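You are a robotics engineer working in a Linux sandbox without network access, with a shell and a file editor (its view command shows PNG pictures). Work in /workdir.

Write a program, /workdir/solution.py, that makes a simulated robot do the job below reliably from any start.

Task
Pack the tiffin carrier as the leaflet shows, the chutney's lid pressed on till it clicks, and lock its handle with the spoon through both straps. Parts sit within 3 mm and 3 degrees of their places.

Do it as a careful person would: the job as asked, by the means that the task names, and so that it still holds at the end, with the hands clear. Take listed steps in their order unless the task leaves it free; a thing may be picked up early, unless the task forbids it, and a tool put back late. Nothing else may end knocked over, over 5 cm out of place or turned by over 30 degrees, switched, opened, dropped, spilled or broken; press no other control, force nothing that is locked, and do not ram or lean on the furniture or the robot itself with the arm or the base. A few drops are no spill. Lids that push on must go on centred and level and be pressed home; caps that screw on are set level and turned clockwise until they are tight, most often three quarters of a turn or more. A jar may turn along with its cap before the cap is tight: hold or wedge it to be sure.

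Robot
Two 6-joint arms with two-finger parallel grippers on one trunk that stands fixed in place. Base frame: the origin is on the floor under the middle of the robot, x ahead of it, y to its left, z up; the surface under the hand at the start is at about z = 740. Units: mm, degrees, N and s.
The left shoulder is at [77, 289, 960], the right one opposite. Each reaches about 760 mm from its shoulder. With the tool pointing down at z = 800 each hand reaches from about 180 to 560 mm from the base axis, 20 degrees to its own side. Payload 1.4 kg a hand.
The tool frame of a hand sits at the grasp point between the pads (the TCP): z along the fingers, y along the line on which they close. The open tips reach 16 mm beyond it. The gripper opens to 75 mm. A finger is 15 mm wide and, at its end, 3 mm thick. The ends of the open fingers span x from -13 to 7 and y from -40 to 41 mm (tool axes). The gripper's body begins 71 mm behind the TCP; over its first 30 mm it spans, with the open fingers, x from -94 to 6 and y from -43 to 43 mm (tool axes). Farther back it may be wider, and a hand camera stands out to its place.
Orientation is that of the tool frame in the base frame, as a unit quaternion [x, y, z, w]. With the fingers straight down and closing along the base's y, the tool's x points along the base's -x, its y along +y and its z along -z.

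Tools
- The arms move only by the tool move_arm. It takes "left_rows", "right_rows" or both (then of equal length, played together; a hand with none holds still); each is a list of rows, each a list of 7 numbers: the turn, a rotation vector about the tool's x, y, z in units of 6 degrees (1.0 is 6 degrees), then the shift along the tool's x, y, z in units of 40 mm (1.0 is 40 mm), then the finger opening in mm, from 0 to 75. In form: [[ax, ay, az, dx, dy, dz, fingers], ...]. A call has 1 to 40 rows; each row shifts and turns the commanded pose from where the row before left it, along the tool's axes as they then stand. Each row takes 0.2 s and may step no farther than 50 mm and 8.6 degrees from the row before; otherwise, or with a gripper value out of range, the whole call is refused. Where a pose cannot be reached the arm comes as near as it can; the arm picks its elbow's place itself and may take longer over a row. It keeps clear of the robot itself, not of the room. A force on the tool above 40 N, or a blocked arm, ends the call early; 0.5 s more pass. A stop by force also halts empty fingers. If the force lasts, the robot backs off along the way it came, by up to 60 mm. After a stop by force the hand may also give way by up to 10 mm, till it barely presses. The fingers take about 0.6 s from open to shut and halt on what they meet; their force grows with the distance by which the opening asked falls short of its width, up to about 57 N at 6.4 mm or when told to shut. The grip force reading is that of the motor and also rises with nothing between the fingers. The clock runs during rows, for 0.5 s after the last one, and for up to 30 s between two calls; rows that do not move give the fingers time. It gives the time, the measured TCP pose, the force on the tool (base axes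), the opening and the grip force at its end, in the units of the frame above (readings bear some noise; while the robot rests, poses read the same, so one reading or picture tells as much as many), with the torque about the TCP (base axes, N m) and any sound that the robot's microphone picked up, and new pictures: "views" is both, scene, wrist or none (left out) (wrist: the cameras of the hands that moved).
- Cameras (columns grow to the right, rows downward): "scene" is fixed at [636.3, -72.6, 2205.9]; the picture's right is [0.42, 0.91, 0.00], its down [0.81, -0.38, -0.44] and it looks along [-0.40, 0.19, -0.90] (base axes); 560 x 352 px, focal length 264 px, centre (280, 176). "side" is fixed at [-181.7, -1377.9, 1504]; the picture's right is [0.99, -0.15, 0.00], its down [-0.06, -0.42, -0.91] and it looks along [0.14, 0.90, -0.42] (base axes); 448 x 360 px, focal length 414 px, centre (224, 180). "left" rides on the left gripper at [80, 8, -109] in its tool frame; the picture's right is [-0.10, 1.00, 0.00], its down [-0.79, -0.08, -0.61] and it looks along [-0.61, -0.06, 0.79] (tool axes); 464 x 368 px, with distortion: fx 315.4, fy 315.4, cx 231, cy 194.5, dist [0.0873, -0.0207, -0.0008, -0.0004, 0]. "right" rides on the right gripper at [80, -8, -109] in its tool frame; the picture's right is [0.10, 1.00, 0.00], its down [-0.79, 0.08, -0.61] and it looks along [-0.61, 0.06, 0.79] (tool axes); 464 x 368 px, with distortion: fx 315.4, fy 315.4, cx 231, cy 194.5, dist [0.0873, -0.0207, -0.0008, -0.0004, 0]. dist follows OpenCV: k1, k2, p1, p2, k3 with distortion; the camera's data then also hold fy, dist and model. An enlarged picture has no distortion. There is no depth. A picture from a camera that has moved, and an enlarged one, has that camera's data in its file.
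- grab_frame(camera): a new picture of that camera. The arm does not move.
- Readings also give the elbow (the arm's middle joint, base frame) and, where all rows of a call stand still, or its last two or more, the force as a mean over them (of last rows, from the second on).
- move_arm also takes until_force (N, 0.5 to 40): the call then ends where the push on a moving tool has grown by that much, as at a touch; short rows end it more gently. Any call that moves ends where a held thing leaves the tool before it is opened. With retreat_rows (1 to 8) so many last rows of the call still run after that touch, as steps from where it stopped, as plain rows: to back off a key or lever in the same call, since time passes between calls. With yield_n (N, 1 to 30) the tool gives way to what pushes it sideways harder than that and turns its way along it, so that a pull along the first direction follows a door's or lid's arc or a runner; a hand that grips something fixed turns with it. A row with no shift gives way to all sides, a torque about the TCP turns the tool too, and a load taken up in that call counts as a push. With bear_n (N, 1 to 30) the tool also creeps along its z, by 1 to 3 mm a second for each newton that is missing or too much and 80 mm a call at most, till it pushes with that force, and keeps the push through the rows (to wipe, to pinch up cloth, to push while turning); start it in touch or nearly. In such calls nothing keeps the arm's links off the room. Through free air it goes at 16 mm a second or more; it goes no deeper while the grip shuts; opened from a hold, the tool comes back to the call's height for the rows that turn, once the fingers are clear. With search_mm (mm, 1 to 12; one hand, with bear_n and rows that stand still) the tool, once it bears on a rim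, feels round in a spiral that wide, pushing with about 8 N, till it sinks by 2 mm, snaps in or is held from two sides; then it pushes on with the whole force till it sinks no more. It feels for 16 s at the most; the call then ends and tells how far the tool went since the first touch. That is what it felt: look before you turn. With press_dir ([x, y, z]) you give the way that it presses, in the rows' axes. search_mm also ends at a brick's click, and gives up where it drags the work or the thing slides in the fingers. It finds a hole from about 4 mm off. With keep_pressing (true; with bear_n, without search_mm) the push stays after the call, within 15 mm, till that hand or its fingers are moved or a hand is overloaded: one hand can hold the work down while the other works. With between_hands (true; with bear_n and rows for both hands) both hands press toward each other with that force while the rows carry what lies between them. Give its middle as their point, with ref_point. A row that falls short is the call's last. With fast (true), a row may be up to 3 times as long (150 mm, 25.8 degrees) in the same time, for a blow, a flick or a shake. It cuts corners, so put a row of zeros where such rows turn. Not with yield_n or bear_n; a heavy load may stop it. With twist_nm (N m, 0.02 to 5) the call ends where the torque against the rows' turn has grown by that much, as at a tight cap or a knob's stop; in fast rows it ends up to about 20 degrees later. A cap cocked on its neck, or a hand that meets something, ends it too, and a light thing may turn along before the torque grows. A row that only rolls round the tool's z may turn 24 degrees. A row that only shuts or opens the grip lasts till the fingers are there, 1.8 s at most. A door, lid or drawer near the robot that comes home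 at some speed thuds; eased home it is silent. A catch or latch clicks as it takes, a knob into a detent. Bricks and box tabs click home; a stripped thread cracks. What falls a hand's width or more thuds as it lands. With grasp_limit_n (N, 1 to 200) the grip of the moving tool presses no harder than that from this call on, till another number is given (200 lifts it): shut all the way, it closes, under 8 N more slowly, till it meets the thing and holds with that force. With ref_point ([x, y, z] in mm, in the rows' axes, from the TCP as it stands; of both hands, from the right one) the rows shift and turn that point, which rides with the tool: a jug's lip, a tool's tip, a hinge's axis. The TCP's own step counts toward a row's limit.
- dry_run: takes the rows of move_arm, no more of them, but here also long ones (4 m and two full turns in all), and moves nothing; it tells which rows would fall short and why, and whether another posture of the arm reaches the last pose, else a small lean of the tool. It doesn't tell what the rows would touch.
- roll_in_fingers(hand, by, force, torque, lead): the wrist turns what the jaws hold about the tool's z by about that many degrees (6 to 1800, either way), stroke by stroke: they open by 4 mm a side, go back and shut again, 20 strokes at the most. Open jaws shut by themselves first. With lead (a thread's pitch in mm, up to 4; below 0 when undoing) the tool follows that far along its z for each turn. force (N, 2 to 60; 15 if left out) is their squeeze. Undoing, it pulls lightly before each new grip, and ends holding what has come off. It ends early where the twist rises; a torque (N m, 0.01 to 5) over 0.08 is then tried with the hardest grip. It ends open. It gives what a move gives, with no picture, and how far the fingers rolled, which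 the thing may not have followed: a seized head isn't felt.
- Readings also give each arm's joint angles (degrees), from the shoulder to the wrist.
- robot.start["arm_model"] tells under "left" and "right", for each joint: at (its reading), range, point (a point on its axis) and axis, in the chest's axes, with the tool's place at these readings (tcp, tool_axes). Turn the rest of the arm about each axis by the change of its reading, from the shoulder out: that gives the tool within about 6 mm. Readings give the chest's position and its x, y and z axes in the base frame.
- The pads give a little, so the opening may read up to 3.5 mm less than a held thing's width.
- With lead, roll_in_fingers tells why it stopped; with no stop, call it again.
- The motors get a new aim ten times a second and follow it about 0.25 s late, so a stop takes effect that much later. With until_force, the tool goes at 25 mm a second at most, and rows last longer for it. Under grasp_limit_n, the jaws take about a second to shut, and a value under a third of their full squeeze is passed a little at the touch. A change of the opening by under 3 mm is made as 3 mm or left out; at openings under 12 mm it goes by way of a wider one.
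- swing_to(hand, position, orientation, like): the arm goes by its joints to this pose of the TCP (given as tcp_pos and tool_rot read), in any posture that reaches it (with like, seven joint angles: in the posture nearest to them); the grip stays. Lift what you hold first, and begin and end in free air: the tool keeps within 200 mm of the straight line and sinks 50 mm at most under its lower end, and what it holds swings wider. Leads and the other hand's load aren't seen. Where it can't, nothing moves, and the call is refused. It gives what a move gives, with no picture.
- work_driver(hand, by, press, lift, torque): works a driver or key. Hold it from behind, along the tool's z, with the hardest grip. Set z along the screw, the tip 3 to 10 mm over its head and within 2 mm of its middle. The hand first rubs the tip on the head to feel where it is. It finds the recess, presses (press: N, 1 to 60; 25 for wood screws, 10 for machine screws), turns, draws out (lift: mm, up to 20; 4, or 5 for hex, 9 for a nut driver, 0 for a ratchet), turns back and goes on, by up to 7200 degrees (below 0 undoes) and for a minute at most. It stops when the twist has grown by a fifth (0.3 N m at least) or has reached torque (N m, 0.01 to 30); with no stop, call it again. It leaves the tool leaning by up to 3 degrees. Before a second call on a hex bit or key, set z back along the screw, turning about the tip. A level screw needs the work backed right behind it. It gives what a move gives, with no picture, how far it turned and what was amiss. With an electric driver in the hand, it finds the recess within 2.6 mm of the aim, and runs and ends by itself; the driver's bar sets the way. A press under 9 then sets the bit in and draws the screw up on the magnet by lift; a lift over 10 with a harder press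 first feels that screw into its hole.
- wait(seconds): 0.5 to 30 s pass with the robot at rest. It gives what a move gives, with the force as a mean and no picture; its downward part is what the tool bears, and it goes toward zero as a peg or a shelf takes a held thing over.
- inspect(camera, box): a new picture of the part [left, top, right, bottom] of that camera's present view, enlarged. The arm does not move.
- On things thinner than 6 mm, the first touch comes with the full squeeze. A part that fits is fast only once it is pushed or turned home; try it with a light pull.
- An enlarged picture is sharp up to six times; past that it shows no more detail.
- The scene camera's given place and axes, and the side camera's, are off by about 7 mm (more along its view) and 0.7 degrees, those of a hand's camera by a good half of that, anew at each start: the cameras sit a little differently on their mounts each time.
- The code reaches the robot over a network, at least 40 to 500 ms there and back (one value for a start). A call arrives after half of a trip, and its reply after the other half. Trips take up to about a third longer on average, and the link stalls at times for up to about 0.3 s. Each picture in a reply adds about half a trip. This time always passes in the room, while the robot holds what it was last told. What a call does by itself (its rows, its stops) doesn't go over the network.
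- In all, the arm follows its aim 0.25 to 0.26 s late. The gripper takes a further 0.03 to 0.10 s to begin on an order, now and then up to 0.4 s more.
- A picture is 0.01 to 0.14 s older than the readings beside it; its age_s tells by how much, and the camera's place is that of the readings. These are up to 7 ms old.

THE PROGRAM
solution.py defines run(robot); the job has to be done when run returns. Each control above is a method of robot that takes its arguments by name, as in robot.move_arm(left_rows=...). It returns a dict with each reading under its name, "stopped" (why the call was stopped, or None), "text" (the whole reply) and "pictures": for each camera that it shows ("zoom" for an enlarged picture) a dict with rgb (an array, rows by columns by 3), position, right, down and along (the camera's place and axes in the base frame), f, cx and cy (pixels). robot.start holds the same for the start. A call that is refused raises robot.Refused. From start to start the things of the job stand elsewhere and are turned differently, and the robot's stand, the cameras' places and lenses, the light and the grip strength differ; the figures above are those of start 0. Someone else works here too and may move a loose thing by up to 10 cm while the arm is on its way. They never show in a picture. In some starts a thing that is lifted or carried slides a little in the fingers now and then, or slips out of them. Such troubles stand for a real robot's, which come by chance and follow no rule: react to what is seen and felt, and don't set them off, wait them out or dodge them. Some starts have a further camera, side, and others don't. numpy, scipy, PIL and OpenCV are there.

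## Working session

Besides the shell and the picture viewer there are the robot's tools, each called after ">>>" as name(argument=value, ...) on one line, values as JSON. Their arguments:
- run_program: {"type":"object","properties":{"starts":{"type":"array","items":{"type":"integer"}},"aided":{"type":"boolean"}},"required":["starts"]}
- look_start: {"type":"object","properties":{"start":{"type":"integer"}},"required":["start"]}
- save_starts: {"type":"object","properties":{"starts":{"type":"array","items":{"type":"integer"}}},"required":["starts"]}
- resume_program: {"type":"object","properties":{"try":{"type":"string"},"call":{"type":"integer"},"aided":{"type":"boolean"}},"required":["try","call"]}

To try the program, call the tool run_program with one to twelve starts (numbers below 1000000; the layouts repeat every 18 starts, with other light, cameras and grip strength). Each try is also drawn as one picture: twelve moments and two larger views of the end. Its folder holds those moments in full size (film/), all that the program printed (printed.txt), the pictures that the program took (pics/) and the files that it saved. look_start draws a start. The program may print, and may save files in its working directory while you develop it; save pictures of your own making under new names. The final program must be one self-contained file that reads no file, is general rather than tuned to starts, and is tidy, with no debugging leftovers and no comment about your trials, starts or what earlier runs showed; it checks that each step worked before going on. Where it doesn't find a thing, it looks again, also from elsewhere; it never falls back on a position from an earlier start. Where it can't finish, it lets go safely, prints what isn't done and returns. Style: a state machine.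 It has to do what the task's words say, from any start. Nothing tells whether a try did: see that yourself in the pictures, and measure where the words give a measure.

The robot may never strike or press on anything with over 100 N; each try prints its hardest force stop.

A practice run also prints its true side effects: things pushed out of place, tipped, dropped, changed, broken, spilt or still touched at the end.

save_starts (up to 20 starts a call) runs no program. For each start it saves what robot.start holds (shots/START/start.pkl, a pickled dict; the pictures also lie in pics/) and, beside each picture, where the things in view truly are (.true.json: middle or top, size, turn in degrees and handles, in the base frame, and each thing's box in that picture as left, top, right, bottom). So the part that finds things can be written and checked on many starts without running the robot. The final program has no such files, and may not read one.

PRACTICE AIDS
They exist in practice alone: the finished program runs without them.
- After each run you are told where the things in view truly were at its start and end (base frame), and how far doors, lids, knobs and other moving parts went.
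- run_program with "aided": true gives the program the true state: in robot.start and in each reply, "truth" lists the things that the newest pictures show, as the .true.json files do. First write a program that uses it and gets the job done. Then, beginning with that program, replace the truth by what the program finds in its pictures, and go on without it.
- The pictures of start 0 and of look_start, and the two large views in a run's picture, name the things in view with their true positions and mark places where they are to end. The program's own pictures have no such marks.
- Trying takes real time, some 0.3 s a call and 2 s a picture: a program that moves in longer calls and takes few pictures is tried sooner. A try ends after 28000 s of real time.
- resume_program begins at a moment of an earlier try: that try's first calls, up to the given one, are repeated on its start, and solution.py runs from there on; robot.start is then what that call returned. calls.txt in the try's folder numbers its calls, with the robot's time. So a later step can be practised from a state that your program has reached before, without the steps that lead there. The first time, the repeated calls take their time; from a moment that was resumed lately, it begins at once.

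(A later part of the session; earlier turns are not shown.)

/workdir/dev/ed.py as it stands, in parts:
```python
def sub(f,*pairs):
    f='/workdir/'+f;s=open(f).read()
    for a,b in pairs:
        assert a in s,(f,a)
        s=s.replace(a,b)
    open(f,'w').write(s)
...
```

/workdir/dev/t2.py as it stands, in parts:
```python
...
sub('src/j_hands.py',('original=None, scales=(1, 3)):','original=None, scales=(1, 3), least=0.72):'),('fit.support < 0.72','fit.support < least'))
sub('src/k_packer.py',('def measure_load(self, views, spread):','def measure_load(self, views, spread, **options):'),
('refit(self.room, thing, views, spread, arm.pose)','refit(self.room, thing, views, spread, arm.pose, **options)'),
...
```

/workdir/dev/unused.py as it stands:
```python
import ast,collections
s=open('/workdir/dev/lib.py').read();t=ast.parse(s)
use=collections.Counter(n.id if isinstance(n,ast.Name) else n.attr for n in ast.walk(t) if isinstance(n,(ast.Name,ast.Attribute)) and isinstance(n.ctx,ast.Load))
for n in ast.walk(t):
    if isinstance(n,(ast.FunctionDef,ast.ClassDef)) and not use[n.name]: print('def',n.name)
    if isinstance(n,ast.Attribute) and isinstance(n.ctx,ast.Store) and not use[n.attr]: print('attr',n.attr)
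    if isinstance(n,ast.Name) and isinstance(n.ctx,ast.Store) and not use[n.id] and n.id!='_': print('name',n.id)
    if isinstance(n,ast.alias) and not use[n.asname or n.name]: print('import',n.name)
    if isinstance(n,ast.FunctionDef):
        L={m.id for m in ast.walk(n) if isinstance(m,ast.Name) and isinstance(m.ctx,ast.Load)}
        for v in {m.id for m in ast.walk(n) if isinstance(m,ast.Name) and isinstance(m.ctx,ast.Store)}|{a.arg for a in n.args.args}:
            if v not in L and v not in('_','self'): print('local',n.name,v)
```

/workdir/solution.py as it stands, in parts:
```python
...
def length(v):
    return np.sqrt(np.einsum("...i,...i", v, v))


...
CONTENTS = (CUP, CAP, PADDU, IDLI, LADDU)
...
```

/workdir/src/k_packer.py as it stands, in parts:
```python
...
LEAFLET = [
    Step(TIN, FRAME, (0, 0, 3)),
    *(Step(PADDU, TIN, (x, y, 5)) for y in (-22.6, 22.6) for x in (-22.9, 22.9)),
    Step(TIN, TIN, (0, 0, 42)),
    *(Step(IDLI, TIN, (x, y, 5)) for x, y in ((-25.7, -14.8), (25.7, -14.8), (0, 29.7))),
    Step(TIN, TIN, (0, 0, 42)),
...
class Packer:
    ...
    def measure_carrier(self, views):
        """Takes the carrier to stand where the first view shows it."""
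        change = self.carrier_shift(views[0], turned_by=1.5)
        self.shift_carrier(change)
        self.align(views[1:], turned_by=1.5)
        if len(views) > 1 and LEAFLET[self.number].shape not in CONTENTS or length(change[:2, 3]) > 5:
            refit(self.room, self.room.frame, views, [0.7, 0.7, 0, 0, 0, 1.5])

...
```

```bash
cd /workdir && python3 - <<'E'
import sys; sys.path.insert(0,'dev')
from ed import sub
sub('src/k_packer.py',("if len(views) > 1 and LEAFLET[self.number].shape not in CONTENTS or length(change[:2, 3]) > 5:","if len(views) > 1 or length(change[:2, 3]) > 5:"))
E
python3 dev/build.py; awk 'length>120' solution.py; python3 dev/unused.py; wc solution.py; grep -n "cfg\|open(\|pickle\|truth" solution.py; sed -n 178,275p src/k_packer.py
```

```text
  2426  15325 128079 solution.py
        waiting = [n for n in range(len(LEAFLET)) if n not in self.packed]
        if self.missing or self.unchecked:
            return self.search if self.missing else self.check
        self.room.park()
        if CAP_STEP in self.packed and not self.clicked:
            return self.press
        if not waiting:
            return self.report
        alike = itertools.takewhile(lambda n: LEAFLET[n].shape is LEAFLET[waiting[0]].shape, waiting)
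        self.number = min(alike, key=lambda n: self.place(n)[0, 3])
        return self.plan if self.placings[self.number] <= 2 * MOST_PLACINGS else self.give_up

    def plan(self):
        """Plans the step's move. A part that is nearly in its place is nudged, where that is likely to help."""
        shape, place = LEAFLET[self.number].shape, self.target()
        loose = [thing for thing in self.room.things if thing.shape is shape and thing not in self.parts()]
        steepest = max(loose, key=lambda thing: tilt_of(thing.pose))
        self.move = tilt_of(steepest.pose) > 60 and self.planner.toppling(steepest)
        if self.move:
            return self.push
        nearest = min(loose, key=lambda thing: length((thing.pose - place)[:3, 3]))
        miss = self.misses[self.number] = self.miss(self.number, nearest)
        again, close = self.room.on_carrier(nearest.pose), miss < 9 or shape is CAP and self.clicked
        sliding = again and self.slides(shape)
        nudging = sliding and self.planner.nudging(nearest)
        good_enough = sliding and miss < min(MOST_MISS, 1.5 - (nudging.merit if nudging else NO_WAY) / 10)
        self.move, self.direct = None, True
        if not (good_enough or close and nudging):
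            things, relays = ([nearest], np.inf) if again else (loose, self.relays[self.number])
            self.move, self.direct = self.planner.plan(things, place, relays)
        if self.move:
            self.way = self.move.to_place
            self.goal = place if self.direct else self.way[-1] @ inverse(self.move.grasp)
            return self.fetch
        if sliding and not good_enough:
            self.move = nudging or shape.soft and self.planner.dragging(nearest, place)
        if self.move:
            return self.nudge if nudging else self.push
        if not close:
            raise Lost(nearest)
        self.packed[self.number] = nearest
        return self.choose

    def fetch(self):
        """Picks the thing up and looks how it lies in the hand."""
        room, arm = self.room, self.move.arm
        seize(room, self.move)
        if not room.on_carrier(arm.held.pose):
            arm.glide(shift(z=15) @ arm.pose, step=5)
        leave(arm)
        look_in_hand(room, arm, scales=(0.5, 1, 3))
        return self.sight if self.direct else self.bring

    def nudge(self):
        """Shifts a part toward its place, as far as the hand has room, without taking it out of its tin."""
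        arm, thing = self.move.arm, self.move.thing
        x, y, _ = (self.target() - thing.pose)[:3, 3]
        self.placings[self.number] += 1
        seize(self.room, self.move)
        point, count = arm.grasp[:3, 3], int(np.hypot(x, y) / 5) + 1
        steps = np.linspace([x / count, y / count, 2], [x, y, 2], count)
        goals = pose(at=thing.pose[:3, 3] + steps - transform(arm.pose, point)) @ arm.pose
        gaps = self.room.clearance(goals, arm.grip.release)
        goal = goals[np.logical_and.accumulate(gaps >= min(gaps[0] - 0.5, 0))][-1]
        if count > 1:
            arm.creep(goal, 10, 1, point)
        arm.settle(goal, 0.5, point, loose=EZ)
        return self.release

    def push(self):
        """Moves food with the shut fingertips: over, if it stands on its rim, or else toward its place."""
        arm, move = self.move.arm, self.move
        self.placings[self.number] += 1
        start = approach(self.room, move)
        self.forget(move.thing)
        arm.creep(start @ inverse(move.to_thing[-1]) @ move.to_place[-1], 10, 1)
        return self.recover

    def sight(self):
        """Measures the carrier with the hand that is about to put something on it."""
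        room, arm, points = self.room, self.move.arm, self.landmarks()
        room.park()
        if arm.held.shape is SPOON:
            view, = room.views_of(points, FROM_ABOVE)
            room.park()
        else:
            room.travel(arm, room.sighting(arm, self.target() @ inverse(self.goal) @ self.way[0], points))
            view = arm.look_at(points)
        self.measure_carrier([view])
        if arm.held.shape is CAP and not self.clicked:
            refit(room, self.base(self.number), [view], [1.5, 1.5, 0.3, 0, 0, 0])
        change, self.goal = self.target() @ inverse(self.goal), self.target()
        moved = length(twist_between(self.way[-1], change @ self.way[-1])) > 6
        self.way = self.planner.onward(arm, self.goal) if moved else [change @ tool for tool in self.way]
        return self.bring if self.way else self.put_aside

    def put_aside(self):
        """Finds a bare spot for the held thing."""
```

>>> run_program(starts=[171,172,173,174,175,176,177,178,179,180,181,182])

```text
start 171: the program ran to its end; ended at 2324 s after 1113 calls; force stops 0; side effects: none; picture: runs/071_start171/film.png
truly, at the start (base frame, mm): carrier frame middle [498.0, -6.0, 824.0], turned 88.0 degrees; tiffin tin middle [286.0, 159.0, 763.0], turned 90.0 degrees; tiffin tin middle [271.0, 311.0, 763.0], turned 88.0 degrees; tiffin tin middle [443.0, 345.0, 763.0], turned 65.0 degrees; shallow tiffin lid middle [454.0, 155.0, 748.0], turned 83.0 degrees; fried paddu dumpling middle [475.0, -271.0, 757.0], turned 145.0 degrees; fried paddu dumpling middle [360.0, -336.0, 757.0], turned -145.0 degrees; fried paddu dumpling middle [282.0, -378.0, 755.0], turned 160.0 degrees; fried paddu dumpling middle [337.0, -115.0, 757.0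], turned -172.0 degrees; small idli middle [351.0, -239.0, 754.0], turned 60.0 degrees; small idli middle [653.0, -350.0, 750.0], turned 77.0 degrees; small idli middle [365.0, -24.0, 750.0], turned 62.0 degrees; boondi laddu middle [632.0, -282.0, 755.0], turned 87.0 degrees; boondi laddu middle [427.0, -366.0, 759.0], turned 78.0 degrees; carrier handle middle [563.0, 220.0, 763.0], turned -90.0 degrees; long locking spoon middle [558.0, -206.0, 756.0], turned -90.0 degrees
truly, at the end (base frame, mm): carrier frame middle [498.0, -6.0, 824.0], turned 88.0 degrees; tiffin tin middle [497.0, -6.0, 767.0], turned 37.0 degrees; tiffin tin middle [498.0, -6.0, 851.0], turned -52.0 degrees; tiffin tin middle [497.0, -6.0, 809.0], turned 24.0 degrees; shallow tiffin lid middle [497.0, -7.0, 878.0], turned 91.0 degrees; fried paddu dumpling middle [520.0, 16.0, 761.0], turned -150.0 degrees; fried paddu dumpling middle [476.0, 18.0, 761.0], turned -106.0 degrees; fried paddu dumpling middle [519.0, -31.0, 761.0], turned 127.0 degrees; fried paddu dumpling middle [474.0, -29.0, 761.0], turned 141.0 degrees; small idli middle [482.0, -30.0, 800.0], turned -167.0 degrees; small idli middle [526.0, -6.0, 800.0], turned 75.0 degrees; small idli middle [483.0, 20.0, 800.0], turned 60.0 degrees; boondi laddu middle [474.0, 19.0, 847.0], turned 135.0 degrees; boondi laddu middle [474.0, -28.0, 847.0], turned 85.0 degrees; carrier handle middle [498.0, -6.0, 910.0], turned -92.0 degrees; long locking spoon middle [496.0, -21.0, 890.0], turned -92.0 degrees
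The carrier is packed and locked.

start 172: the program ran to its end; ended at 3508 s after 1317 calls; force stops 0; side effects: none; picture: runs/071_start172/film.png
truly, at the start (base frame, mm): carrier frame middle [432.0, 100.0, 824.0], turned -87.0 degrees; tiffin tin middle [270.0, 282.0, 763.0], turned 92.0 degrees; tiffin tin middle [287.0, 429.0, 763.0], turned 89.0 degrees; tiffin tin middle [494.0, 515.0, 763.0], turned 99.0 degrees; shallow tiffin lid middle [452.0, 290.0, 748.0], turned 103.0 degrees; fried paddu dumpling middle [292.0, -62.0, 757.0], turned -86.0 degrees; fried paddu dumpling middle [365.0, -18.0, 757.0], turned 37.0 degrees; fried paddu dumpling middle [565.0, -267.0, 753.0], turned -147.0 degrees; fried paddu dumpling middle [544.0, 57.0, 753.0], turned 11.0 degrees; small idli middle [546.0, 150.0, 750.0], turned -103.0 degrees; small idli middle [373.0, -110.0, 754.0], turned -28.0 degrees; small idli middle [294.0, -222.0, 754.0], turned 28.0 degrees; boondi laddu middle [451.0, -144.0, 759.0], turned 173.0 degrees; boondi laddu middle [687.0, -188.0, 755.0], turned -174.0 degrees; chutney cup middle [254.0, 136.0, 754.0], turned 90.0 degrees; carrier handle middle [580.0, 343.0, 763.0], turned -72.0 degrees
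truly, at the end (base frame, mm): carrier frame middle [432.0, 100.0, 824.0], turned -87.0 degrees; tiffin tin middle [432.0, 100.0, 809.0], turned -74.0 degrees; tiffin tin middle [431.0, 100.0, 767.0], turned -88.0 degrees; tiffin tin middle [431.0, 99.0, 851.0], turned 93.0 degrees; shallow tiffin lid middle [452.0, 290.0, 748.0], turned 103.0 degrees; fried paddu dumpling middle [411.0, 76.0, 761.0], turned -93.0 degrees; fried paddu dumpling middle [410.0, 121.0, 761.0], turned 139.0 degrees; fried paddu dumpling middle [456.0, 78.0, 761.0], turned 8.0 degrees; fried paddu dumpling middle [454.0, 124.0, 761.0], turned 72.0 degrees; small idli middle [418.0, 74.0, 800.0], turned -151.0 degrees; small idli middle [416.0, 124.0, 800.0], turned -99.0 degrees; small idli middle [462.0, 101.0, 800.0], turned 105.0 degrees; boondi laddu middle [407.0, 121.0, 847.0], turned -145.0 degrees; boondi laddu middle [728.0, -165.0, 755.0], turned 176.0 degrees; chutney cup middle [450.0, 100.0, 846.0], turned -167.0 degrees; carrier handle middle [580.0, 343.0, 763.0], turned -72.0 degrees
Setback: the left arm was stopped: stopped in row 6 (left hand): the held thing left the tool; the commanded pose is now the measured one
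Setback: the left arm was stopped: stopped in row 3 (left hand): the held thing left the tool; the commanded pose is now the measured one
Setback: the left arm was stopped: stopped in row 6 (left hand): the held thing left the tool; the commanded pose is now the measured one
Setback: the laddu is not where it was
Setback: the laddu is not where it was
Setback: the laddu is not where it was
Setback: the laddu is not where it was
Setback: the laddu is not where it was
Setback: the laddu is not where it was
Setback: the laddu is not where it was
Setback: the laddu is not where it was
Not done: laddu not packed, chutney lid not packed, lid not packed, handle not packed, spoon not packed, chutney lid not pressed on

start 173: the program ran to its end; ended at 2673 s after 1171 calls; force stops 0; side effects: none; picture: runs/071_start173/film.png
truly, at the start (base frame, mm): carrier frame middle [500.0, 10.0, 824.0], turned -108.0 degrees; tiffin tin middle [339.0, 142.0, 763.0], turned 89.0 degrees; tiffin tin middle [355.0, 292.0, 763.0], turned 80.0 degrees; tiffin tin middle [512.0, 355.0, 763.0], turned 83.0 degrees; shallow tiffin lid middle [550.0, 193.0, 748.0], turned 108.0 degrees; fried paddu dumpling middle [323.0, -156.0, 757.0], turned -84.0 degrees; fried paddu dumpling middle [323.0, -236.0, 757.0], turned -47.0 degrees; fried paddu dumpling middle [324.0, -316.0, 757.0], turned -10.0 degrees; fried paddu dumpling middle [504.0, -356.0, 757.0], turned -35.0 degrees; small idli middle [472.0, -132.0, 754.0], turned -61.0 degrees; small idli middle [417.0, -336.0, 754.0], turned -125.0 degrees; small idli middle [634.0, -354.0, 750.0], turned 63.0 degrees; boondi laddu middle [483.0, -235.0, 759.0], turned 175.0 degrees; boondi laddu middle [365.0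, -67.0, 756.0], turned -62.0 degrees; chutney cup middle [294.0, 25.0, 754.0], turned 84.0 degrees; carrier handle middle [727.0, 256.0, 763.0], turned 6.0 degrees
truly, at the end (base frame, mm): carrier frame middle [500.0, 10.0, 824.0], turned -108.0 degrees; tiffin tin middle [499.0, 9.0, 809.0], turned 3.0 degrees; tiffin tin middle [499.0, 10.0, 767.0], turned -60.0 degrees; tiffin tin middle [499.0, 9.0, 851.0], turned 23.0 degrees; shallow tiffin lid middle [499.0, 9.0, 879.0], turned 107.0 degrees; fried paddu dumpling middle [471.0, -6.0, 761.0], turned -124.0 degrees; fried paddu dumpling middle [486.0, 39.0, 761.0], turned 123.0 degrees; fried paddu dumpling middle [513.0, -18.0, 761.0], turned -179.0 degrees; fried paddu dumpling middle [527.0, 25.0, 761.0], turned 21.0 degrees; small idli middle [477.0, -10.0, 800.0], turned -150.0 degrees; small idli middle [493.0, 37.0, 800.0], turned 12.0 degrees; small idli middle [530.0, 1.0, 800.0], turned 54.0 degrees; boondi laddu middle [484.0, 40.0, 847.0], turned -64.0 degrees; boondi laddu middle [469.0, -5.0, 848.0], turned 56.0 degrees; chutney cup middle [516.0, 5.0, 846.0], turned 146.0 degrees; carrier handle middle [500.0, 9.0, 911.0], turned -108.0 degrees
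The carrier is packed and locked.

start 174: the program ran to its end; ended at 3305 s after 1409 calls; force stops 0; side effects: none; picture: runs/071_start174/film.png
truly, at the start (base frame, mm): carrier frame middle [490.0, 10.0, 824.0], turned -77.0 degrees; tiffin tin middle [360.0, 174.0, 763.0], turned 84.0 degrees; tiffin tin middle [340.0, 334.0, 763.0], turned 94.0 degrees; tiffin tin middle [540.0, 418.0, 763.0], turned -31.0 degrees; shallow tiffin lid middle [556.0, 171.0, 748.0], turned -81.0 degrees; fried paddu dumpling middle [352.0, -145.0, 757.0], turned -96.0 degrees; fried paddu dumpling middle [508.0, -128.0, 757.0], turned -81.0 degrees; fried paddu dumpling middle [366.0, -222.0, 757.0], turned -103.0 degrees; fried paddu dumpling middle [430.0, -161.0, 757.0], turned 15.0 degrees; small idli middle [514.0, -396.0, 753.0], turned 135.0 degrees; small idli middle [431.0, -288.0, 754.0], turned -6.0 degrees; small idli middle [501.0, -233.0, 754.0], turned -83.0 degrees; boondi laddu middle [667.0, -255.0, 755.0], turned 119.0 degrees; boondi laddu middle [723.0, -325.0, 755.0], turned 136.0 degrees; chutney cup middle [355.0, 50.0, 754.0], turned 86.0 degrees; carrier handle middle [666.0, 33.0, 763.0], turned 86.0 degrees
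truly, at the end (base frame, mm): carrier frame middle [490.0, 9.0, 824.0], turned -77.0 degrees; tiffin tin middle [489.0, 10.0, 767.0], turned 17.0 degrees; tiffin tin middle [488.0, 11.0, 809.0], turned -35.0 degrees; tiffin tin middle [489.0, 11.0, 851.0], turned -91.0 degrees; shallow tiffin lid middle [490.0, 10.0, 878.0], turned -73.0 degrees; fried paddu dumpling middle [473.0, -18.0, 761.0], turned -101.0 degrees; fried paddu dumpling middle [518.0, -5.0, 761.0], turned -137.0 degrees; fried paddu dumpling middle [461.0, 27.0, 761.0], turned -78.0 degrees; fried paddu dumpling middle [505.0, 39.0, 761.0], turned 70.0 degrees; small idli middle [518.0, 18.0, 800.0], turned -36.0 degrees; small idli middle [468.0, 32.0, 800.0], turned -105.0 degrees; small idli middle [482.0, -18.0, 800.0], turned -36.0 degrees; boondi laddu middle [461.0, 28.0, 847.0], turned 104.0 degrees; boondi laddu middle [472.0, -18.0, 847.0], turned -145.0 degrees; chutney cup middle [507.0, 14.0, 846.0], turned 53.0 degrees; carrier handle middle [491.0, 10.0, 910.0], turned 103.0 degrees
Setback: the right arm was stopped: stopped in row 3 (right hand): the held thing left the tool; the commanded pose is now the measured one
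Setback: the right arm was stopped: stopped in row 10 (right hand): the held thing left the tool; the commanded pose is now the measured one
Setback: the laddu is not where it was
The carrier is packed and locked.

start 175: the program ran to its end; ended at 2981 s after 1280 calls; force stops 0; side effects: none; picture: runs/071_start175/film.png
truly, at the start (base frame, mm): carrier frame middle [446.0, 111.0, 824.0], turned -111.0 degrees; tiffin tin middle [271.0, 255.0, 763.0], turned 91.0 degrees; tiffin tin middle [276.0, 402.0, 763.0], turned 95.0 degrees; tiffin tin middle [444.0, 423.0, 763.0], turned 97.0 degrees; shallow tiffin lid middle [437.0, 273.0, 748.0], turned 87.0 degrees; fried paddu dumpling middle [296.0, -102.0, 757.0], turned 91.0 degrees; fried paddu dumpling middle [297.0, -179.0, 757.0], turned -119.0 degrees; fried paddu dumpling middle [314.0, -256.0, 757.0], turned -91.0 degrees; fried paddu dumpling middle [380.0, -23.0, 757.0], turned -146.0 degrees; small idli middle [575.0, -272.0, 750.0], turned 57.0 degrees; small idli middle [390.0, -251.0, 754.0], turned 56.0 degrees; small idli middle [584.0, 183.0, 750.0], turned 91.0 degrees; boondi laddu middle [451.0, -149.0, 759.0], turned 174.0 degrees; boondi laddu middle [476.0, -297.0, 755.0], turned -179.0 degrees; chutney cup middle [297.0, 154.0, 754.0], turned 80.0 degrees; carrier handle middle [638.0, 393.0, 763.0], turned 60.0 degrees
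truly, at the end (base frame, mm): carrier frame middle [446.0, 111.0, 824.0], turned -111.0 degrees; tiffin tin middle [446.0, 110.0, 851.0], turned -51.0 degrees; tiffin tin middle [447.0, 109.0, 809.0], turned -88.0 degrees; tiffin tin middle [446.0, 110.0, 767.0], turned 16.0 degrees; shallow tiffin lid middle [445.0, 110.0, 879.0], turned 119.0 degrees; fried paddu dumpling middle [417.0, 96.0, 761.0], turned 55.0 degrees; fried paddu dumpling middle [433.0, 139.0, 761.0], turned 160.0 degrees; fried paddu dumpling middle [476.0, 123.0, 761.0], turned 130.0 degrees; fried paddu dumpling middle [460.0, 81.0, 761.0], turned -177.0 degrees; small idli middle [474.0, 99.0, 800.0], turned -83.0 degrees; small idli middle [443.0, 139.0, 800.0], turned -15.0 degrees; small idli middle [424.0, 91.0, 800.0], turned 5.0 degrees; boondi laddu middle [432.0, 141.0, 847.0], turned -79.0 degrees; boondi laddu middle [417.0, 96.0, 847.0], turned -175.0 degrees; carrier handle middle [447.0, 110.0, 911.0], turned 69.0 degrees; long locking spoon middle [441.0, 96.0, 890.0], turned -111.0 degrees
Setback: the left arm was stopped: stopped in row 39 (left hand): the held thing left the tool; the commanded pose is now the measured one
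The carrier is packed and locked.

start 176: the program ran to its end; ended at 4466 s after 1778 calls; force stops 0; side effects: none; picture: runs/071_start176/film.png
truly, at the start (base frame, mm): carrier frame middle [413.0, 13.0, 824.0], turned -29.0 degrees; tiffin tin middle [297.0, 207.0, 763.0], turned 103.0 degrees; tiffin tin middle [352.0, 429.0, 763.0], turned -118.0 degrees; tiffin tin middle [637.0, 370.0, 763.0], turned 122.0 degrees; shallow tiffin lid middle [465.0, 207.0, 748.0], turned -15.0 degrees; fried paddu dumpling middle [296.0, -114.0, 757.0], turned -87.0 degrees; fried paddu dumpling middle [383.0, -311.0, 757.0], turned -175.0 degrees; fried paddu dumpling middle [307.0, -298.0, 757.0], turned -82.0 degrees; fried paddu dumpling middle [376.0, -118.0, 757.0], turned 24.0 degrees; small idli middle [372.0, -198.0, 754.0], turned 61.0 degrees; small idli middle [566.0, -302.0, 750.0], turned 27.0 degrees; small idli middle [456.0, -121.0, 754.0], turned 135.0 degrees; boondi laddu middle [452.0, -201.0, 759.0], turned 172.0 degrees; boondi laddu middle [442.0, -328.0, 759.0], turned 75.0 degrees; chutney cup middle [261.0, 71.0, 754.0], turned 86.0 degrees; carrier handle middle [607.0, 95.0, 763.0], turned 93.0 degrees
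truly, at the end (base frame, mm): carrier frame middle [413.0, 13.0, 824.0], turned -29.0 degrees; tiffin tin middle [413.0, 13.0, 767.0], turned 148.0 degrees; tiffin tin middle [414.0, 13.0, 809.0], turned 129.0 degrees; tiffin tin middle [415.0, 12.0, 851.0], turned 72.0 degrees; shallow tiffin lid middle [414.0, 13.0, 878.0], turned 38.0 degrees; fried paddu dumpling middle [384.0, 5.0, 761.0], turned -42.0 degrees; fried paddu dumpling middle [423.0, -16.0, 761.0], turned -154.0 degrees; fried paddu dumpling middle [444.0, 21.0, 761.0], turned 23.0 degrees; fried paddu dumpling middle [403.0, 44.0, 761.0], turned 75.0 degrees; small idli middle [397.0, 37.0, 800.0], turned 69.0 degrees; small idli middle [442.0, 15.0, 800.0], turned 84.0 degrees; small idli middle [400.0, -12.0, 800.0], turned -94.0 degrees; boondi laddu middle [403.0, 46.0, 847.0], turned -52.0 degrees; boondi laddu middle [446.0, 23.0, 847.0], turned 43.0 degrees; chutney cup middle [405.0, -3.0, 846.0], turned -113.0 degrees; carrier handle middle [538.0, 103.0, 752.0], turned 92.0 degrees
Setback: the chutney lid is not where it was
Setback: the left arm was stopped: stopped in row 10 (left hand): the held thing left the tool; the commanded pose is now the measured one
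Setback: the handle is not to be seen
Setback: the handle is not to be seen
Setback: the handle is not to be seen
Setback: the handle is not to be seen
Setback: the handle is not where it was
Setback: the handle is not where it was
Setback: the handle is not where it was
Not done: handle not packed, spoon not packed

start 177: the program ran to its end; ended at 3834 s after 1441 calls; force stops 0; side effects: tf paddu0 broken; picture: runs/071_start177/film.png
truly, at the start (base frame, mm): carrier frame middle [387.0, 149.0, 824.0], turned -102.0 degrees; tiffin tin middle [255.0, 318.0, 763.0], turned 99.0 degrees; tiffin tin middle [269.0, 484.0, 763.0], turned 93.0 degrees; tiffin tin middle [442.0, 589.0, 763.0], turned -21.0 degrees; shallow tiffin lid middle [424.0, 347.0, 748.0], turned 96.0 degrees; fried paddu dumpling middle [276.0, 35.0, 757.0], turned 2.0 degrees; fried paddu dumpling middle [269.0, -145.0, 757.0], turned 87.0 degrees; fried paddu dumpling middle [292.0, -250.0, 753.0], turned 139.0 degrees; fried paddu dumpling middle [338.0, 25.0, 757.0], turned 116.0 degrees; small idli middle [259.0, -37.0, 754.0], turned 50.0 degrees; small idli middle [402.0, -195.0, 754.0], turned 22.0 degrees; small idli middle [409.0, 22.0, 754.0], turned 165.0 degrees; boondi laddu middle [418.0, -94.0, 759.0], turned 173.0 degrees; boondi laddu middle [532.0, -215.0, 755.0], turned -155.0 degrees; chutney cup middle [251.0, 195.0, 754.0], turned -133.0 degrees; carrier handle middle [532.0, 321.0, 763.0], turned -96.0 degrees
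truly, at the end (base frame, mm): carrier frame middle [390.0, 160.0, 824.0], turned -99.0 degrees; tiffin tin middle [391.0, 159.0, 809.0], turned 109.0 degrees; tiffin tin middle [390.0, 159.0, 767.0], turned -71.0 degrees; tiffin tin middle [390.0, 159.0, 851.0], turned -54.0 degrees; shallow tiffin lid middle [391.0, 159.0, 879.0], turned -102.0 degrees; fried paddu dumpling middle [373.0, 187.0, 761.0], turned -43.0 degrees; fried paddu dumpling middle [365.0, 140.0, 761.0], turned 73.0 degrees; fried paddu dumpling middle [410.0, 135.0, 761.0], turned 165.0 degrees; fried paddu dumpling middle [417.0, 179.0, 761.0], turned -74.0 degrees; small idli middle [372.0, 136.0, 800.0], turned 41.0 degrees; small idli middle [419.0, 155.0, 800.0], turned 73.0 degrees; small idli middle [380.0, 187.0, 800.0], turned -103.0 degrees; boondi laddu middle [363.0, 140.0, 847.0], turned 0.0 degrees; boondi laddu middle [369.0, 187.0, 847.0], turned -55.0 degrees; carrier handle middle [390.0, 161.0, 911.0], turned 81.0 degrees; long locking spoon middle [388.0, 144.0, 890.0], turned -98.0 degrees
Setback: the paddu has moved
Setback: the paddu is not where it was
Setback: the paddu has moved
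Setback: the paddu is not where it was
Setback: the left arm was stopped: stopped in row 37 (left hand): the held thing left the tool; the commanded pose is now the measured one
Setback: the left arm was stopped: stopped in row 5 (left hand): the held thing left the tool; the commanded pose is now the measured one
Setback: the right arm was stopped: stopped in row 7 (right hand): the held thing left the tool; the commanded pose is now the measured one
Setback: the frame is not where it was
The carrier is packed and locked.

start 178: the program ran to its end; ended at 3086 s after 1324 calls; force stops 0; side effects: none; picture: runs/071_start178/film.png
truly, at the start (base frame, mm): carrier frame middle [487.0, 13.0, 824.0], turned -85.0 degrees; tiffin tin middle [320.0, 161.0, 763.0], turned 91.0 degrees; tiffin tin middle [373.0, 374.0, 763.0], turned 73.0 degrees; tiffin tin middle [566.0, 330.0, 763.0], turned -5.0 degrees; shallow tiffin lid middle [503.0, 175.0, 748.0], turned 87.0 degrees; fried paddu dumpling middle [458.0, -91.0, 754.0], turned -92.0 degrees; fried paddu dumpling middle [424.0, -237.0, 757.0], turned -115.0 degrees; fried paddu dumpling middle [513.0, -376.0, 755.0], turned 99.0 degrees; fried paddu dumpling middle [319.0, -315.0, 757.0], turned 31.0 degrees; small idli middle [334.0, -154.0, 754.0], turned 67.0 degrees; small idli middle [390.0, -370.0, 753.0], turned 48.0 degrees; small idli middle [528.0, -142.0, 754.0], turned -5.0 degrees; boondi laddu middle [483.0, -235.0, 759.0], turned 173.0 degrees; boondi laddu middle [683.0, -202.0, 755.0], turned -77.0 degrees; chutney cup middle [324.0, 50.0, 754.0], turned 12.0 degrees; carrier handle middle [637.0, 94.0, 763.0], turned -113.0 degrees
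truly, at the end (base frame, mm): carrier frame middle [487.0, 13.0, 824.0], turned -85.0 degrees; tiffin tin middle [487.0, 14.0, 809.0], turned -14.0 degrees; tiffin tin middle [486.0, 13.0, 767.0], turned -51.0 degrees; tiffin tin middle [566.0, 330.0, 763.0], turned -5.0 degrees; shallow tiffin lid middle [503.0, 175.0, 748.0], turned 87.0 degrees; fried paddu dumpling middle [511.0, -13.0, 761.0], turned 161.0 degrees; fried paddu dumpling middle [466.0, -11.0, 761.0], turned -85.0 degrees; fried paddu dumpling middle [508.0, 35.0, 761.0], turned 168.0 degrees; fried paddu dumpling middle [463.0, 34.0, 761.0], turned -115.0 degrees; small idli middle [461.0, 36.0, 800.0], turned -9.0 degrees; small idli middle [508.0, 42.0, 800.0], turned -8.0 degrees; small idli middle [468.0, 39.0, 820.0], turned -163.0 degrees; boondi laddu middle [483.0, -235.0, 759.0], turned 173.0 degrees; boondi laddu middle [683.0, -202.0, 755.0], turned -77.0 degrees; chutney cup middle [324.0, 50.0, 754.0], turned 12.0 degrees; carrier handle middle [637.0, 94.0, 763.0], turned -113.0 degrees
Setback: the right arm was stopped: stopped in row 22 (right hand): the held thing left the tool; the commanded pose is now the measured one
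Setback: the left arm was stopped: stopped in row 7 (left hand): the held thing left the tool; the commanded pose is now the measured one
Setback: the idli is not where it was
Setback: the idli is not where it was
Setback: the idli is not where it was
Setback: the idli is not where it was
Setback: the idli is held up
Setback: the idli is not where it was
Setback: the idli is held up
Setback: the idli is held up
Setback: the idli is held up
Setback: the idli is not where it was
Not done: idli not packed, idli not packed, idli not packed, tin not packed, chutney cup not packed, laddu not packed, laddu not packed, chutney lid not packed, lid not packed, handle not packed, spoon not packed, chutney lid not pressed on

start 179: the program ran to its end; ended at 2363 s after 1080 calls; force stops 0; side effects: none; picture: runs/071_start179/film.png
truly, at the start (base frame, mm): carrier frame middle [422.0, 87.0, 824.0], turned -94.0 degrees; tiffin tin middle [266.0, 261.0, 763.0], turned 91.0 degrees; tiffin tin middle [291.0, 405.0, 763.0], turned 91.0 degrees; tiffin tin middle [449.0, 458.0, 763.0], turned 94.0 degrees; shallow tiffin lid middle [461.0, 271.0, 748.0], turned 83.0 degrees; fried paddu dumpling middle [287.0, -29.0, 757.0], turned -131.0 degrees; fried paddu dumpling middle [276.0, -133.0, 757.0], turned -50.0 degrees; fried paddu dumpling middle [273.0, -212.0, 757.0], turned -13.0 degrees; fried paddu dumpling middle [414.0, -281.0, 754.0], turned 71.0 degrees; small idli middle [361.0, -92.0, 754.0], turned 110.0 degrees; small idli middle [488.0, -266.0, 753.0], turned -63.0 degrees; small idli middle [458.0, -36.0, 754.0], turned -90.0 degrees; boondi laddu middle [436.0, -138.0, 759.0], turned 172.0 degrees; boondi laddu middle [642.0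, -189.0, 755.0], turned 147.0 degrees; chutney cup middle [559.0, 86.0, 754.0], turned -67.0 degrees; carrier handle middle [581.0, 433.0, 763.0], turned -102.0 degrees
truly, at the end (base frame, mm): carrier frame middle [422.0, 87.0, 824.0], turned -94.0 degrees; tiffin tin middle [422.0, 87.0, 851.0], turned -37.0 degrees; tiffin tin middle [422.0, 87.0, 767.0], turned -102.0 degrees; tiffin tin middle [422.0, 87.0, 809.0], turned 52.0 degrees; shallow tiffin lid middle [422.0, 87.0, 878.0], turned 81.0 degrees; fried paddu dumpling middle [399.0, 65.0, 761.0], turned 26.0 degrees; fried paddu dumpling middle [443.0, 62.0, 761.0], turned -36.0 degrees; fried paddu dumpling middle [402.0, 111.0, 761.0], turned 144.0 degrees; fried paddu dumpling middle [445.0, 109.0, 761.0], turned 107.0 degrees; small idli middle [405.0, 63.0, 800.0], turned -59.0 degrees; small idli middle [452.0, 86.0, 800.0], turned -83.0 degrees; small idli middle [410.0, 112.0, 800.0], turned -148.0 degrees; boondi laddu middle [397.0, 65.0, 847.0], turned 88.0 degrees; boondi laddu middle [399.0, 112.0, 847.0], turned -111.0 degrees; chutney cup middle [440.0, 87.0, 846.0], turned -1.0 degrees; carrier handle middle [424.0, 87.0, 910.0], turned 86.0 degrees
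Setback: the paddu is not where it was
The carrier is packed and locked.

start 180: the program ran to its end; ended at 2896 s after 1201 calls; force stops 0; side effects: none; picture: runs/071_start180/film.png
truly, at the start (base frame, mm): carrier frame middle [400.0, 45.0, 824.0], turned -77.0 degrees; tiffin tin middle [242.0, 222.0, 763.0], turned 76.0 degrees; tiffin tin middle [258.0, 403.0, 763.0], turned 104.0 degrees; tiffin tin middle [424.0, 420.0, 763.0], turned 96.0 degrees; shallow tiffin lid middle [396.0, 254.0, 748.0], turned 90.0 degrees; fried paddu dumpling middle [223.0, -103.0, 757.0], turned -90.0 degrees; fried paddu dumpling middle [301.0, -208.0, 757.0], turned -8.0 degrees; fried paddu dumpling middle [393.0, -349.0, 753.0], turned -135.0 degrees; fried paddu dumpling middle [549.0, -273.0, 753.0], turned 15.0 degrees; small idli middle [297.0, -79.0, 754.0], turned 14.0 degrees; small idli middle [204.0, -273.0, 754.0], turned 3.0 degrees; small idli middle [391.0, -93.0, 754.0], turned -115.0 degrees; boondi laddu middle [376.0, -196.0, 759.0], turned 169.0 degrees; boondi laddu middle [503.0, -190.0, 755.0], turned 53.0 degrees; chutney cup middle [225.0, 79.0, 754.0], turned 61.0 degrees; carrier handle middle [558.0, 206.0, 763.0], turned 84.0 degrees
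truly, at the end (base frame, mm): carrier frame middle [399.0, 44.0, 824.0], turned -76.0 degrees; tiffin tin middle [400.0, 44.0, 851.0], turned -35.0 degrees; tiffin tin middle [400.0, 44.0, 767.0], turned 89.0 degrees; tiffin tin middle [400.0, 43.0, 809.0], turned 74.0 degrees; shallow tiffin lid middle [399.0, 44.0, 878.0], turned -18.0 degrees; fried paddu dumpling middle [383.0, 16.0, 761.0], turned -37.0 degrees; fried paddu dumpling middle [373.0, 60.0, 761.0], turned -21.0 degrees; fried paddu dumpling middle [415.0, 71.0, 761.0], turned -101.0 degrees; fried paddu dumpling middle [427.0, 27.0, 761.0], turned 70.0 degrees; small idli middle [380.0, 67.0, 800.0], turned -98.0 degrees; small idli middle [428.0, 52.0, 800.0], turned -112.0 degrees; small idli middle [392.0, 17.0, 800.0], turned 94.0 degrees; boondi laddu middle [371.0, 60.0, 847.0], turned -162.0 degrees; boondi laddu middle [382.0, 15.0, 847.0], turned -29.0 degrees; chutney cup middle [417.0, 49.0, 846.0], turned -34.0 degrees; carrier handle middle [399.0, 44.0, 910.0], turned 104.0 degrees
Setback: the tin has slid in the fingers
Setback: the idli is held up
Setback: the handle is not where it was
The carrier is packed and locked.

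start 181: the program ran to its end; ended at 2472 s after 1139 calls; force stops 0; side effects: none; picture: runs/071_start181/film.png
truly, at the start (base frame, mm): carrier frame middle [403.0, 57.0, 824.0], turned -94.0 degrees; tiffin tin middle [276.0, 221.0, 763.0], turned 93.0 degrees; tiffin tin middle [285.0, 391.0, 763.0], turned 83.0 degrees; tiffin tin middle [464.0, 420.0, 763.0], turned -94.0 degrees; shallow tiffin lid middle [511.0, 246.0, 748.0], turned 90.0 degrees; fried paddu dumpling middle [330.0, -106.0, 757.0], turned -128.0 degrees; fried paddu dumpling middle [401.0, -85.0, 757.0], turned -98.0 degrees; fried paddu dumpling middle [279.0, -180.0, 757.0], turned 64.0 degrees; fried paddu dumpling middle [436.0, -346.0, 753.0], turned 21.0 degrees; small idli middle [623.0, -321.0, 750.0], turned 172.0 degrees; small idli middle [359.0, -193.0, 754.0], turned 93.0 degrees; small idli middle [566.0, 130.0, 750.0], turned -108.0 degrees; boondi laddu middle [429.0, -176.0, 759.0], turned 173.0 degrees; boondi laddu middle [304.0, -257.0, 759.0], turned -161.0 degrees; chutney cup middle [236.0, 73.0, 754.0], turned 94.0 degrees; carrier handle middle [644.0, 377.0, 763.0], turned -108.0 degrees
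truly, at the end (base frame, mm): carrier frame middle [401.0, 59.0, 824.0], turned -97.0 degrees; tiffin tin middle [402.0, 58.0, 767.0], turned 88.0 degrees; tiffin tin middle [402.0, 59.0, 851.0], turned -57.0 degrees; tiffin tin middle [402.0, 58.0, 809.0], turned 97.0 degrees; shallow tiffin lid middle [402.0, 59.0, 879.0], turned 38.0 degrees; fried paddu dumpling middle [421.0, 32.0, 761.0], turned -130.0 degrees; fried paddu dumpling middle [383.0, 84.0, 761.0], turned 25.0 degrees; fried paddu dumpling middle [376.0, 39.0, 761.0], turned 48.0 degrees; fried paddu dumpling middle [428.0, 77.0, 761.0], turned 89.0 degrees; small idli middle [432.0, 54.0, 800.0], turned 155.0 degrees; small idli middle [391.0, 86.0, 800.0], turned 122.0 degrees; small idli middle [384.0, 36.0, 800.0], turned -170.0 degrees; boondi laddu middle [381.0, 85.0, 847.0], turned -125.0 degrees; boondi laddu middle [374.0, 38.0, 847.0], turned 141.0 degrees; carrier handle middle [401.0, 58.0, 911.0], turned -97.0 degrees; long locking spoon middle [400.0, 44.0, 890.0], turned -97.0 degrees
Setback: the tin is held up
Setback: the tin is not where it was
Setback: the tin has slid in the fingers
Setback: the tin is not where it was
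The carrier is packed and locked.

start 182: the program ran to its end; ended at 2375 s after 1080 calls; force stops 0; side effects: none; picture: runs/071_start182/film.png
truly, at the start (base frame, mm): carrier frame middle [418.0, -36.0, 824.0], turned -81.0 degrees; tiffin tin middle [267.0, 91.0, 763.0], turned 89.0 degrees; tiffin tin middle [321.0, 259.0, 763.0], turned 89.0 degrees; tiffin tin middle [479.0, 343.0, 763.0], turned 102.0 degrees; shallow tiffin lid middle [467.0, 123.0, 748.0], turned 90.0 degrees; fried paddu dumpling middle [272.0, -202.0, 757.0], turned -85.0 degrees; fried paddu dumpling middle [334.0, -188.0, 757.0], turned 9.0 degrees; fried paddu dumpling middle [318.0, -378.0, 757.0], turned -56.0 degrees; fried paddu dumpling middle [554.0, -146.0, 753.0], turned 88.0 degrees; small idli middle [648.0, -335.0, 750.0], turned -122.0 degrees; small idli middle [340.0, -290.0, 754.0], turned -105.0 degrees; small idli middle [467.0, -180.0, 754.0], turned 172.0 degrees; boondi laddu middle [432.0, -282.0, 759.0], turned 174.0 degrees; boondi laddu middle [421.0, -410.0, 759.0], turned 68.0 degrees; chutney cup middle [299.0, -95.0, 754.0], turned 76.0 degrees; carrier handle middle [575.0, 168.0, 763.0], turned -93.0 degrees
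truly, at the end (base frame, mm): carrier frame middle [418.0, -36.0, 824.0], turned -81.0 degrees; tiffin tin middle [418.0, -36.0, 851.0], turned 9.0 degrees; tiffin tin middle [417.0, -36.0, 767.0], turned -53.0 degrees; tiffin tin middle [418.0, -36.0, 809.0], turned 14.0 degrees; shallow tiffin lid middle [417.0, -36.0, 879.0], turned 93.0 degrees; fried paddu dumpling middle [399.0, -62.0, 761.0], turned -87.0 degrees; fried paddu dumpling middle [436.0, -9.0, 761.0], turned -22.0 degrees; fried paddu dumpling middle [391.0, -17.0, 761.0], turned 22.0 degrees; fried paddu dumpling middle [444.0, -56.0, 761.0], turned 11.0 degrees; small idli middle [447.0, -32.0, 800.0], turned -94.0 degrees; small idli middle [399.0, -12.0, 800.0], turned -52.0 degrees; small idli middle [407.0, -62.0, 800.0], turned -69.0 degrees; boondi laddu middle [391.0, -15.0, 847.0], turned 42.0 degrees; boondi laddu middle [399.0, -62.0, 847.0], turned 57.0 degrees; chutney cup middle [436.0, -35.0, 846.0], turned 144.0 degrees; carrier handle middle [418.0, -37.0, 911.0], turned -81.0 degrees
Setback: the tin is held up
The carrier is packed and locked.
```

View /workdir/runs/071_start176/film.png

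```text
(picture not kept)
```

```bash
cd /workdir; cp -r src dev/src071; cp solution.py dev/final071.py; ls runs/071_start176 runs/071_start176/film; ls runs/071_start176/pics | wc -l; head -30 runs/071_start176/calls.txt | cut -c1-250
```

```text
runs/071_start176:
calls.txt
film
film.png
pics
printed.txt
solution.py

runs/071_start176/film:
00_0s.png
01_86s.png
02_197s.png
03_364s.png
04_711s.png
05_1098s.png
06_1503s.png
07_2065s.png
08_2828s.png
09_3314s.png
10_3871s.png
11_4466s.png
1164
1 4.0 s move_arm
2 7.4 s move_arm
3 10.6 s move_arm
4 10.8 s grab_frame
5 14.2 s move_arm
6 14.5 s grab_frame
7 18.5 s move_arm
8 18.7 s grab_frame
9 22.7 s move_arm
10 22.9 s grab_frame
11 26.4 s move_arm
12 26.5 s grab_frame
13 30.2 s move_arm
14 30.4 s grab_frame
15 33.2 s move_arm
16 33.4 s grab_frame
17 36.0 s move_arm
18 36.2 s grab_frame
19 36.5 s grab_frame
20 40.3 s move_arm
21 40.5 s grab_frame
22 43.3 s move_arm
23 43.5 s grab_frame
24 47.5 s move_arm
25 47.7 s grab_frame
26 51.3 s move_arm
27 51.5 s grab_frame
28 53.9 s move_arm
29 54.1 s grab_frame
30 57.3 s move_arm
```

```bash
cd /workdir
sed -n 1,78p src/k_packer.py; sed -n 128,177p src/k_packer.py
```

```text
# ----------------------------------------------------------------------------------------------
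# The job
# ----------------------------------------------------------------------------------------------

class Step(NamedTuple):
    """A part's place on the last part of some shape, with x along the spoon toward its bowl."""
    shape: Shape
    base: Shape
    offset: tuple


LEAFLET = [
    Step(TIN, FRAME, (0, 0, 3)),
    *(Step(PADDU, TIN, (x, y, 5)) for y in (-22.6, 22.6) for x in (-22.9, 22.9)),
    Step(TIN, TIN, (0, 0, 42)),
    *(Step(IDLI, TIN, (x, y, 5)) for x, y in ((-25.7, -14.8), (25.7, -14.8), (0, 29.7))),
    Step(TIN, TIN, (0, 0, 42)),
    Step(CUP, TIN, (0, 18, 5)),
    *(Step(LADDU, TIN, (x, -24, 5)) for x in (-24, 24)),
    Step(CAP, CUP, (0, 0, 19.5)),
    Step(LID, TIN, (0, 0, 42)),
    Step(HANDLE, FRAME, (0, 0, 146)),
    Step(SPOON, FRAME, (0, 0, 150)),
]
CUP_STEP, CAP_STEP = ([step.shape for step in LEAFLET].index(shape) for shape in (CUP, CAP))
KIT = {FRAME: 1, TIN: 3, LID: 1, HANDLE: 1, REST: 1, SPOON: 1, CUP: 1, CAP: 1, PADDU: 4, LADDU: 2, IDLI: 3}
MOST_SETBACKS = 8     # at one step
MOST_PLACINGS = 5     # of a part that lies only a little off its place
MOST_MISS = 2.4       # by which a part is left off its place where the hand has hardly room
HOVER = 8.0           # height over its place at which a part is lined up
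SPOON_TIP = np.array([-90, 0, 1.5])


class Packer:
    """The state machine. Each state is a method that returns the next one."""

    def __init__(self, robot):
        self.robot, self.arms = robot, [Arm(robot, side) for side in ("left", "right")]
        self.room = Room(self.arms)
        self.planner = Planner(self.room)
        self.packed, self.misses, self.missing, self.survey_views = {}, {}, [], []
        self.number, self.move, self.direct, self.goal, self.way = 0, None, True, None, None
        self.setbacks, self.placings, self.relays = Counter(), Counter(), Counter()
        self.clicked, self.unchecked = False, None

    # The carrier

    def base(self, number):
        """The part on which another one lies, or a stand-in where that part belongs."""
        below = [n for n in range(number) if LEAFLET[n].shape is LEAFLET[number].base]
        if not below:
            return self.room.frame
        return self.packed.get(below[-1]) or Thing(LEAFLET[number].base, self.place(below[-1]))

    def place(self, number, share=0.65):
        """A part's place; some share of the way from where its base to where the frame would have it."""
        frame, base = self.room.frame.pose, self.base(number)
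        middle = base.pose[:3, 3] + (frame - base.pose)[:3, 3] * [share, share, 0]
        if base.shape is CUP:
            middle = (self.place(CUP_STEP, share) if self.clicked else base.pose)[:3, 3]
        return pose(frame[:3, :3], middle) @ shift(*LEAFLET[number].offset)

    def target(self):
        return self.place(self.number)

    def miss(self, number, part):
        """How far a part is off its place, on its base or in the frame. One that nests has to be all the way down."""
        on_base, in_frame = ((part.pose - self.place(number, share))[:3, 3] for share in (0, 1))
        aside, height = max(length(on_base[:2]) - 0.4, length(in_frame[:2])), abs(on_base[2])
        off = max(0.9 * aside, 1.45 * height) if part.shape in (TIN, LID) else np.hypot(aside, max(height - 1.5, 0))
        return max(off, tilt_of(part.pose))

    def slides(self, shape):
        """Whether nothing guides a part into its place. The lid, once pressed on, moves with its cup."""
        return shape in CONTENTS and (shape is not CAP or self.clicked)

    def parts(self):
        return [self.room.frame, *self.packed.values()]
            return state()
        except (Setback, self.robot.Refused) as setback:
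            print("Setback:", setback)
            self.setbacks[self.number] += 1
            if isinstance(setback, Lost):
                self.forget(setback.thing)
            if state in (self.fetch, self.nudge, self.push):
                self.planner.failed.append(self.move.to_thing[-1])
            if state in (self.lower, self.thread) or state == self.bring and not self.direct:
                self.planner.failed.append(self.way[-1])
            return self.recover if self.setbacks[self.number] < 2 * MOST_SETBACKS else self.give_up

    def survey(self):
        """Calibrates the arms and finds everything on the table."""
        room, views = self.room, self.survey_views
        views += room.tour(with_leaflet=True)
        calibration = Calibration(self.arms, views)
        calibration.solve()
        for arm in self.arms:
            arm.table_colour = table_colour([view for view in views if view.arm is arm])
        things, leaflet = [], find_leaflet(calibration.points, room.rng)
        for shape, count in KIT.items():
            known, near = [leaflet, *things], things[0].pose[:3, 3] if things and shape is not TIN else None
            things += find(shape, views, known, likely_poses(shape, views, known), count, near)
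            if not things:
                raise Setback("the frame is not to be seen")
        level = levelling(things)
        for arm in self.arms:
            arm.levelling = level
        room.fixtures[1] = leaflet
        room.add([Thing(t.shape, upright(transform(level, t.pose[:3, 3]), heading_of(t.pose[:3, 0]))) for t in things])
        room.frame, room.floor, room.bare = room.things[0], TABLE_Z, bare_spots(views, room.things)
        self.missing = [(shape, None) for shape, count in KIT.items() if shape is not REST
                        for _ in range(count - sum(thing.shape is shape for thing in things))]
        views.clear()
        return self.orient

    def orient(self):
        """Settles from which of its two like sides the carrier is to take the spoon."""
        def ease_of(at):
            place, spoon = at @ shift(*LEAFLET[-1].offset), Thing(SPOON, at)
            back = self.room.way_off(SPOON, place)
            merits = [self.planner.placings(arm, [spoon], GRIPS[SPOON], place, back)[0].max() for arm in self.arms]
            return max(merits) - 1.5 * at[1, 0]

        self.room.frame.pose = max(turned(FRAME, self.room.frame.pose, 180), key=ease_of)
        return self.choose

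    def choose(self):
        """Turns to the first step that is not done; of like food, the nearest place comes first."""
```

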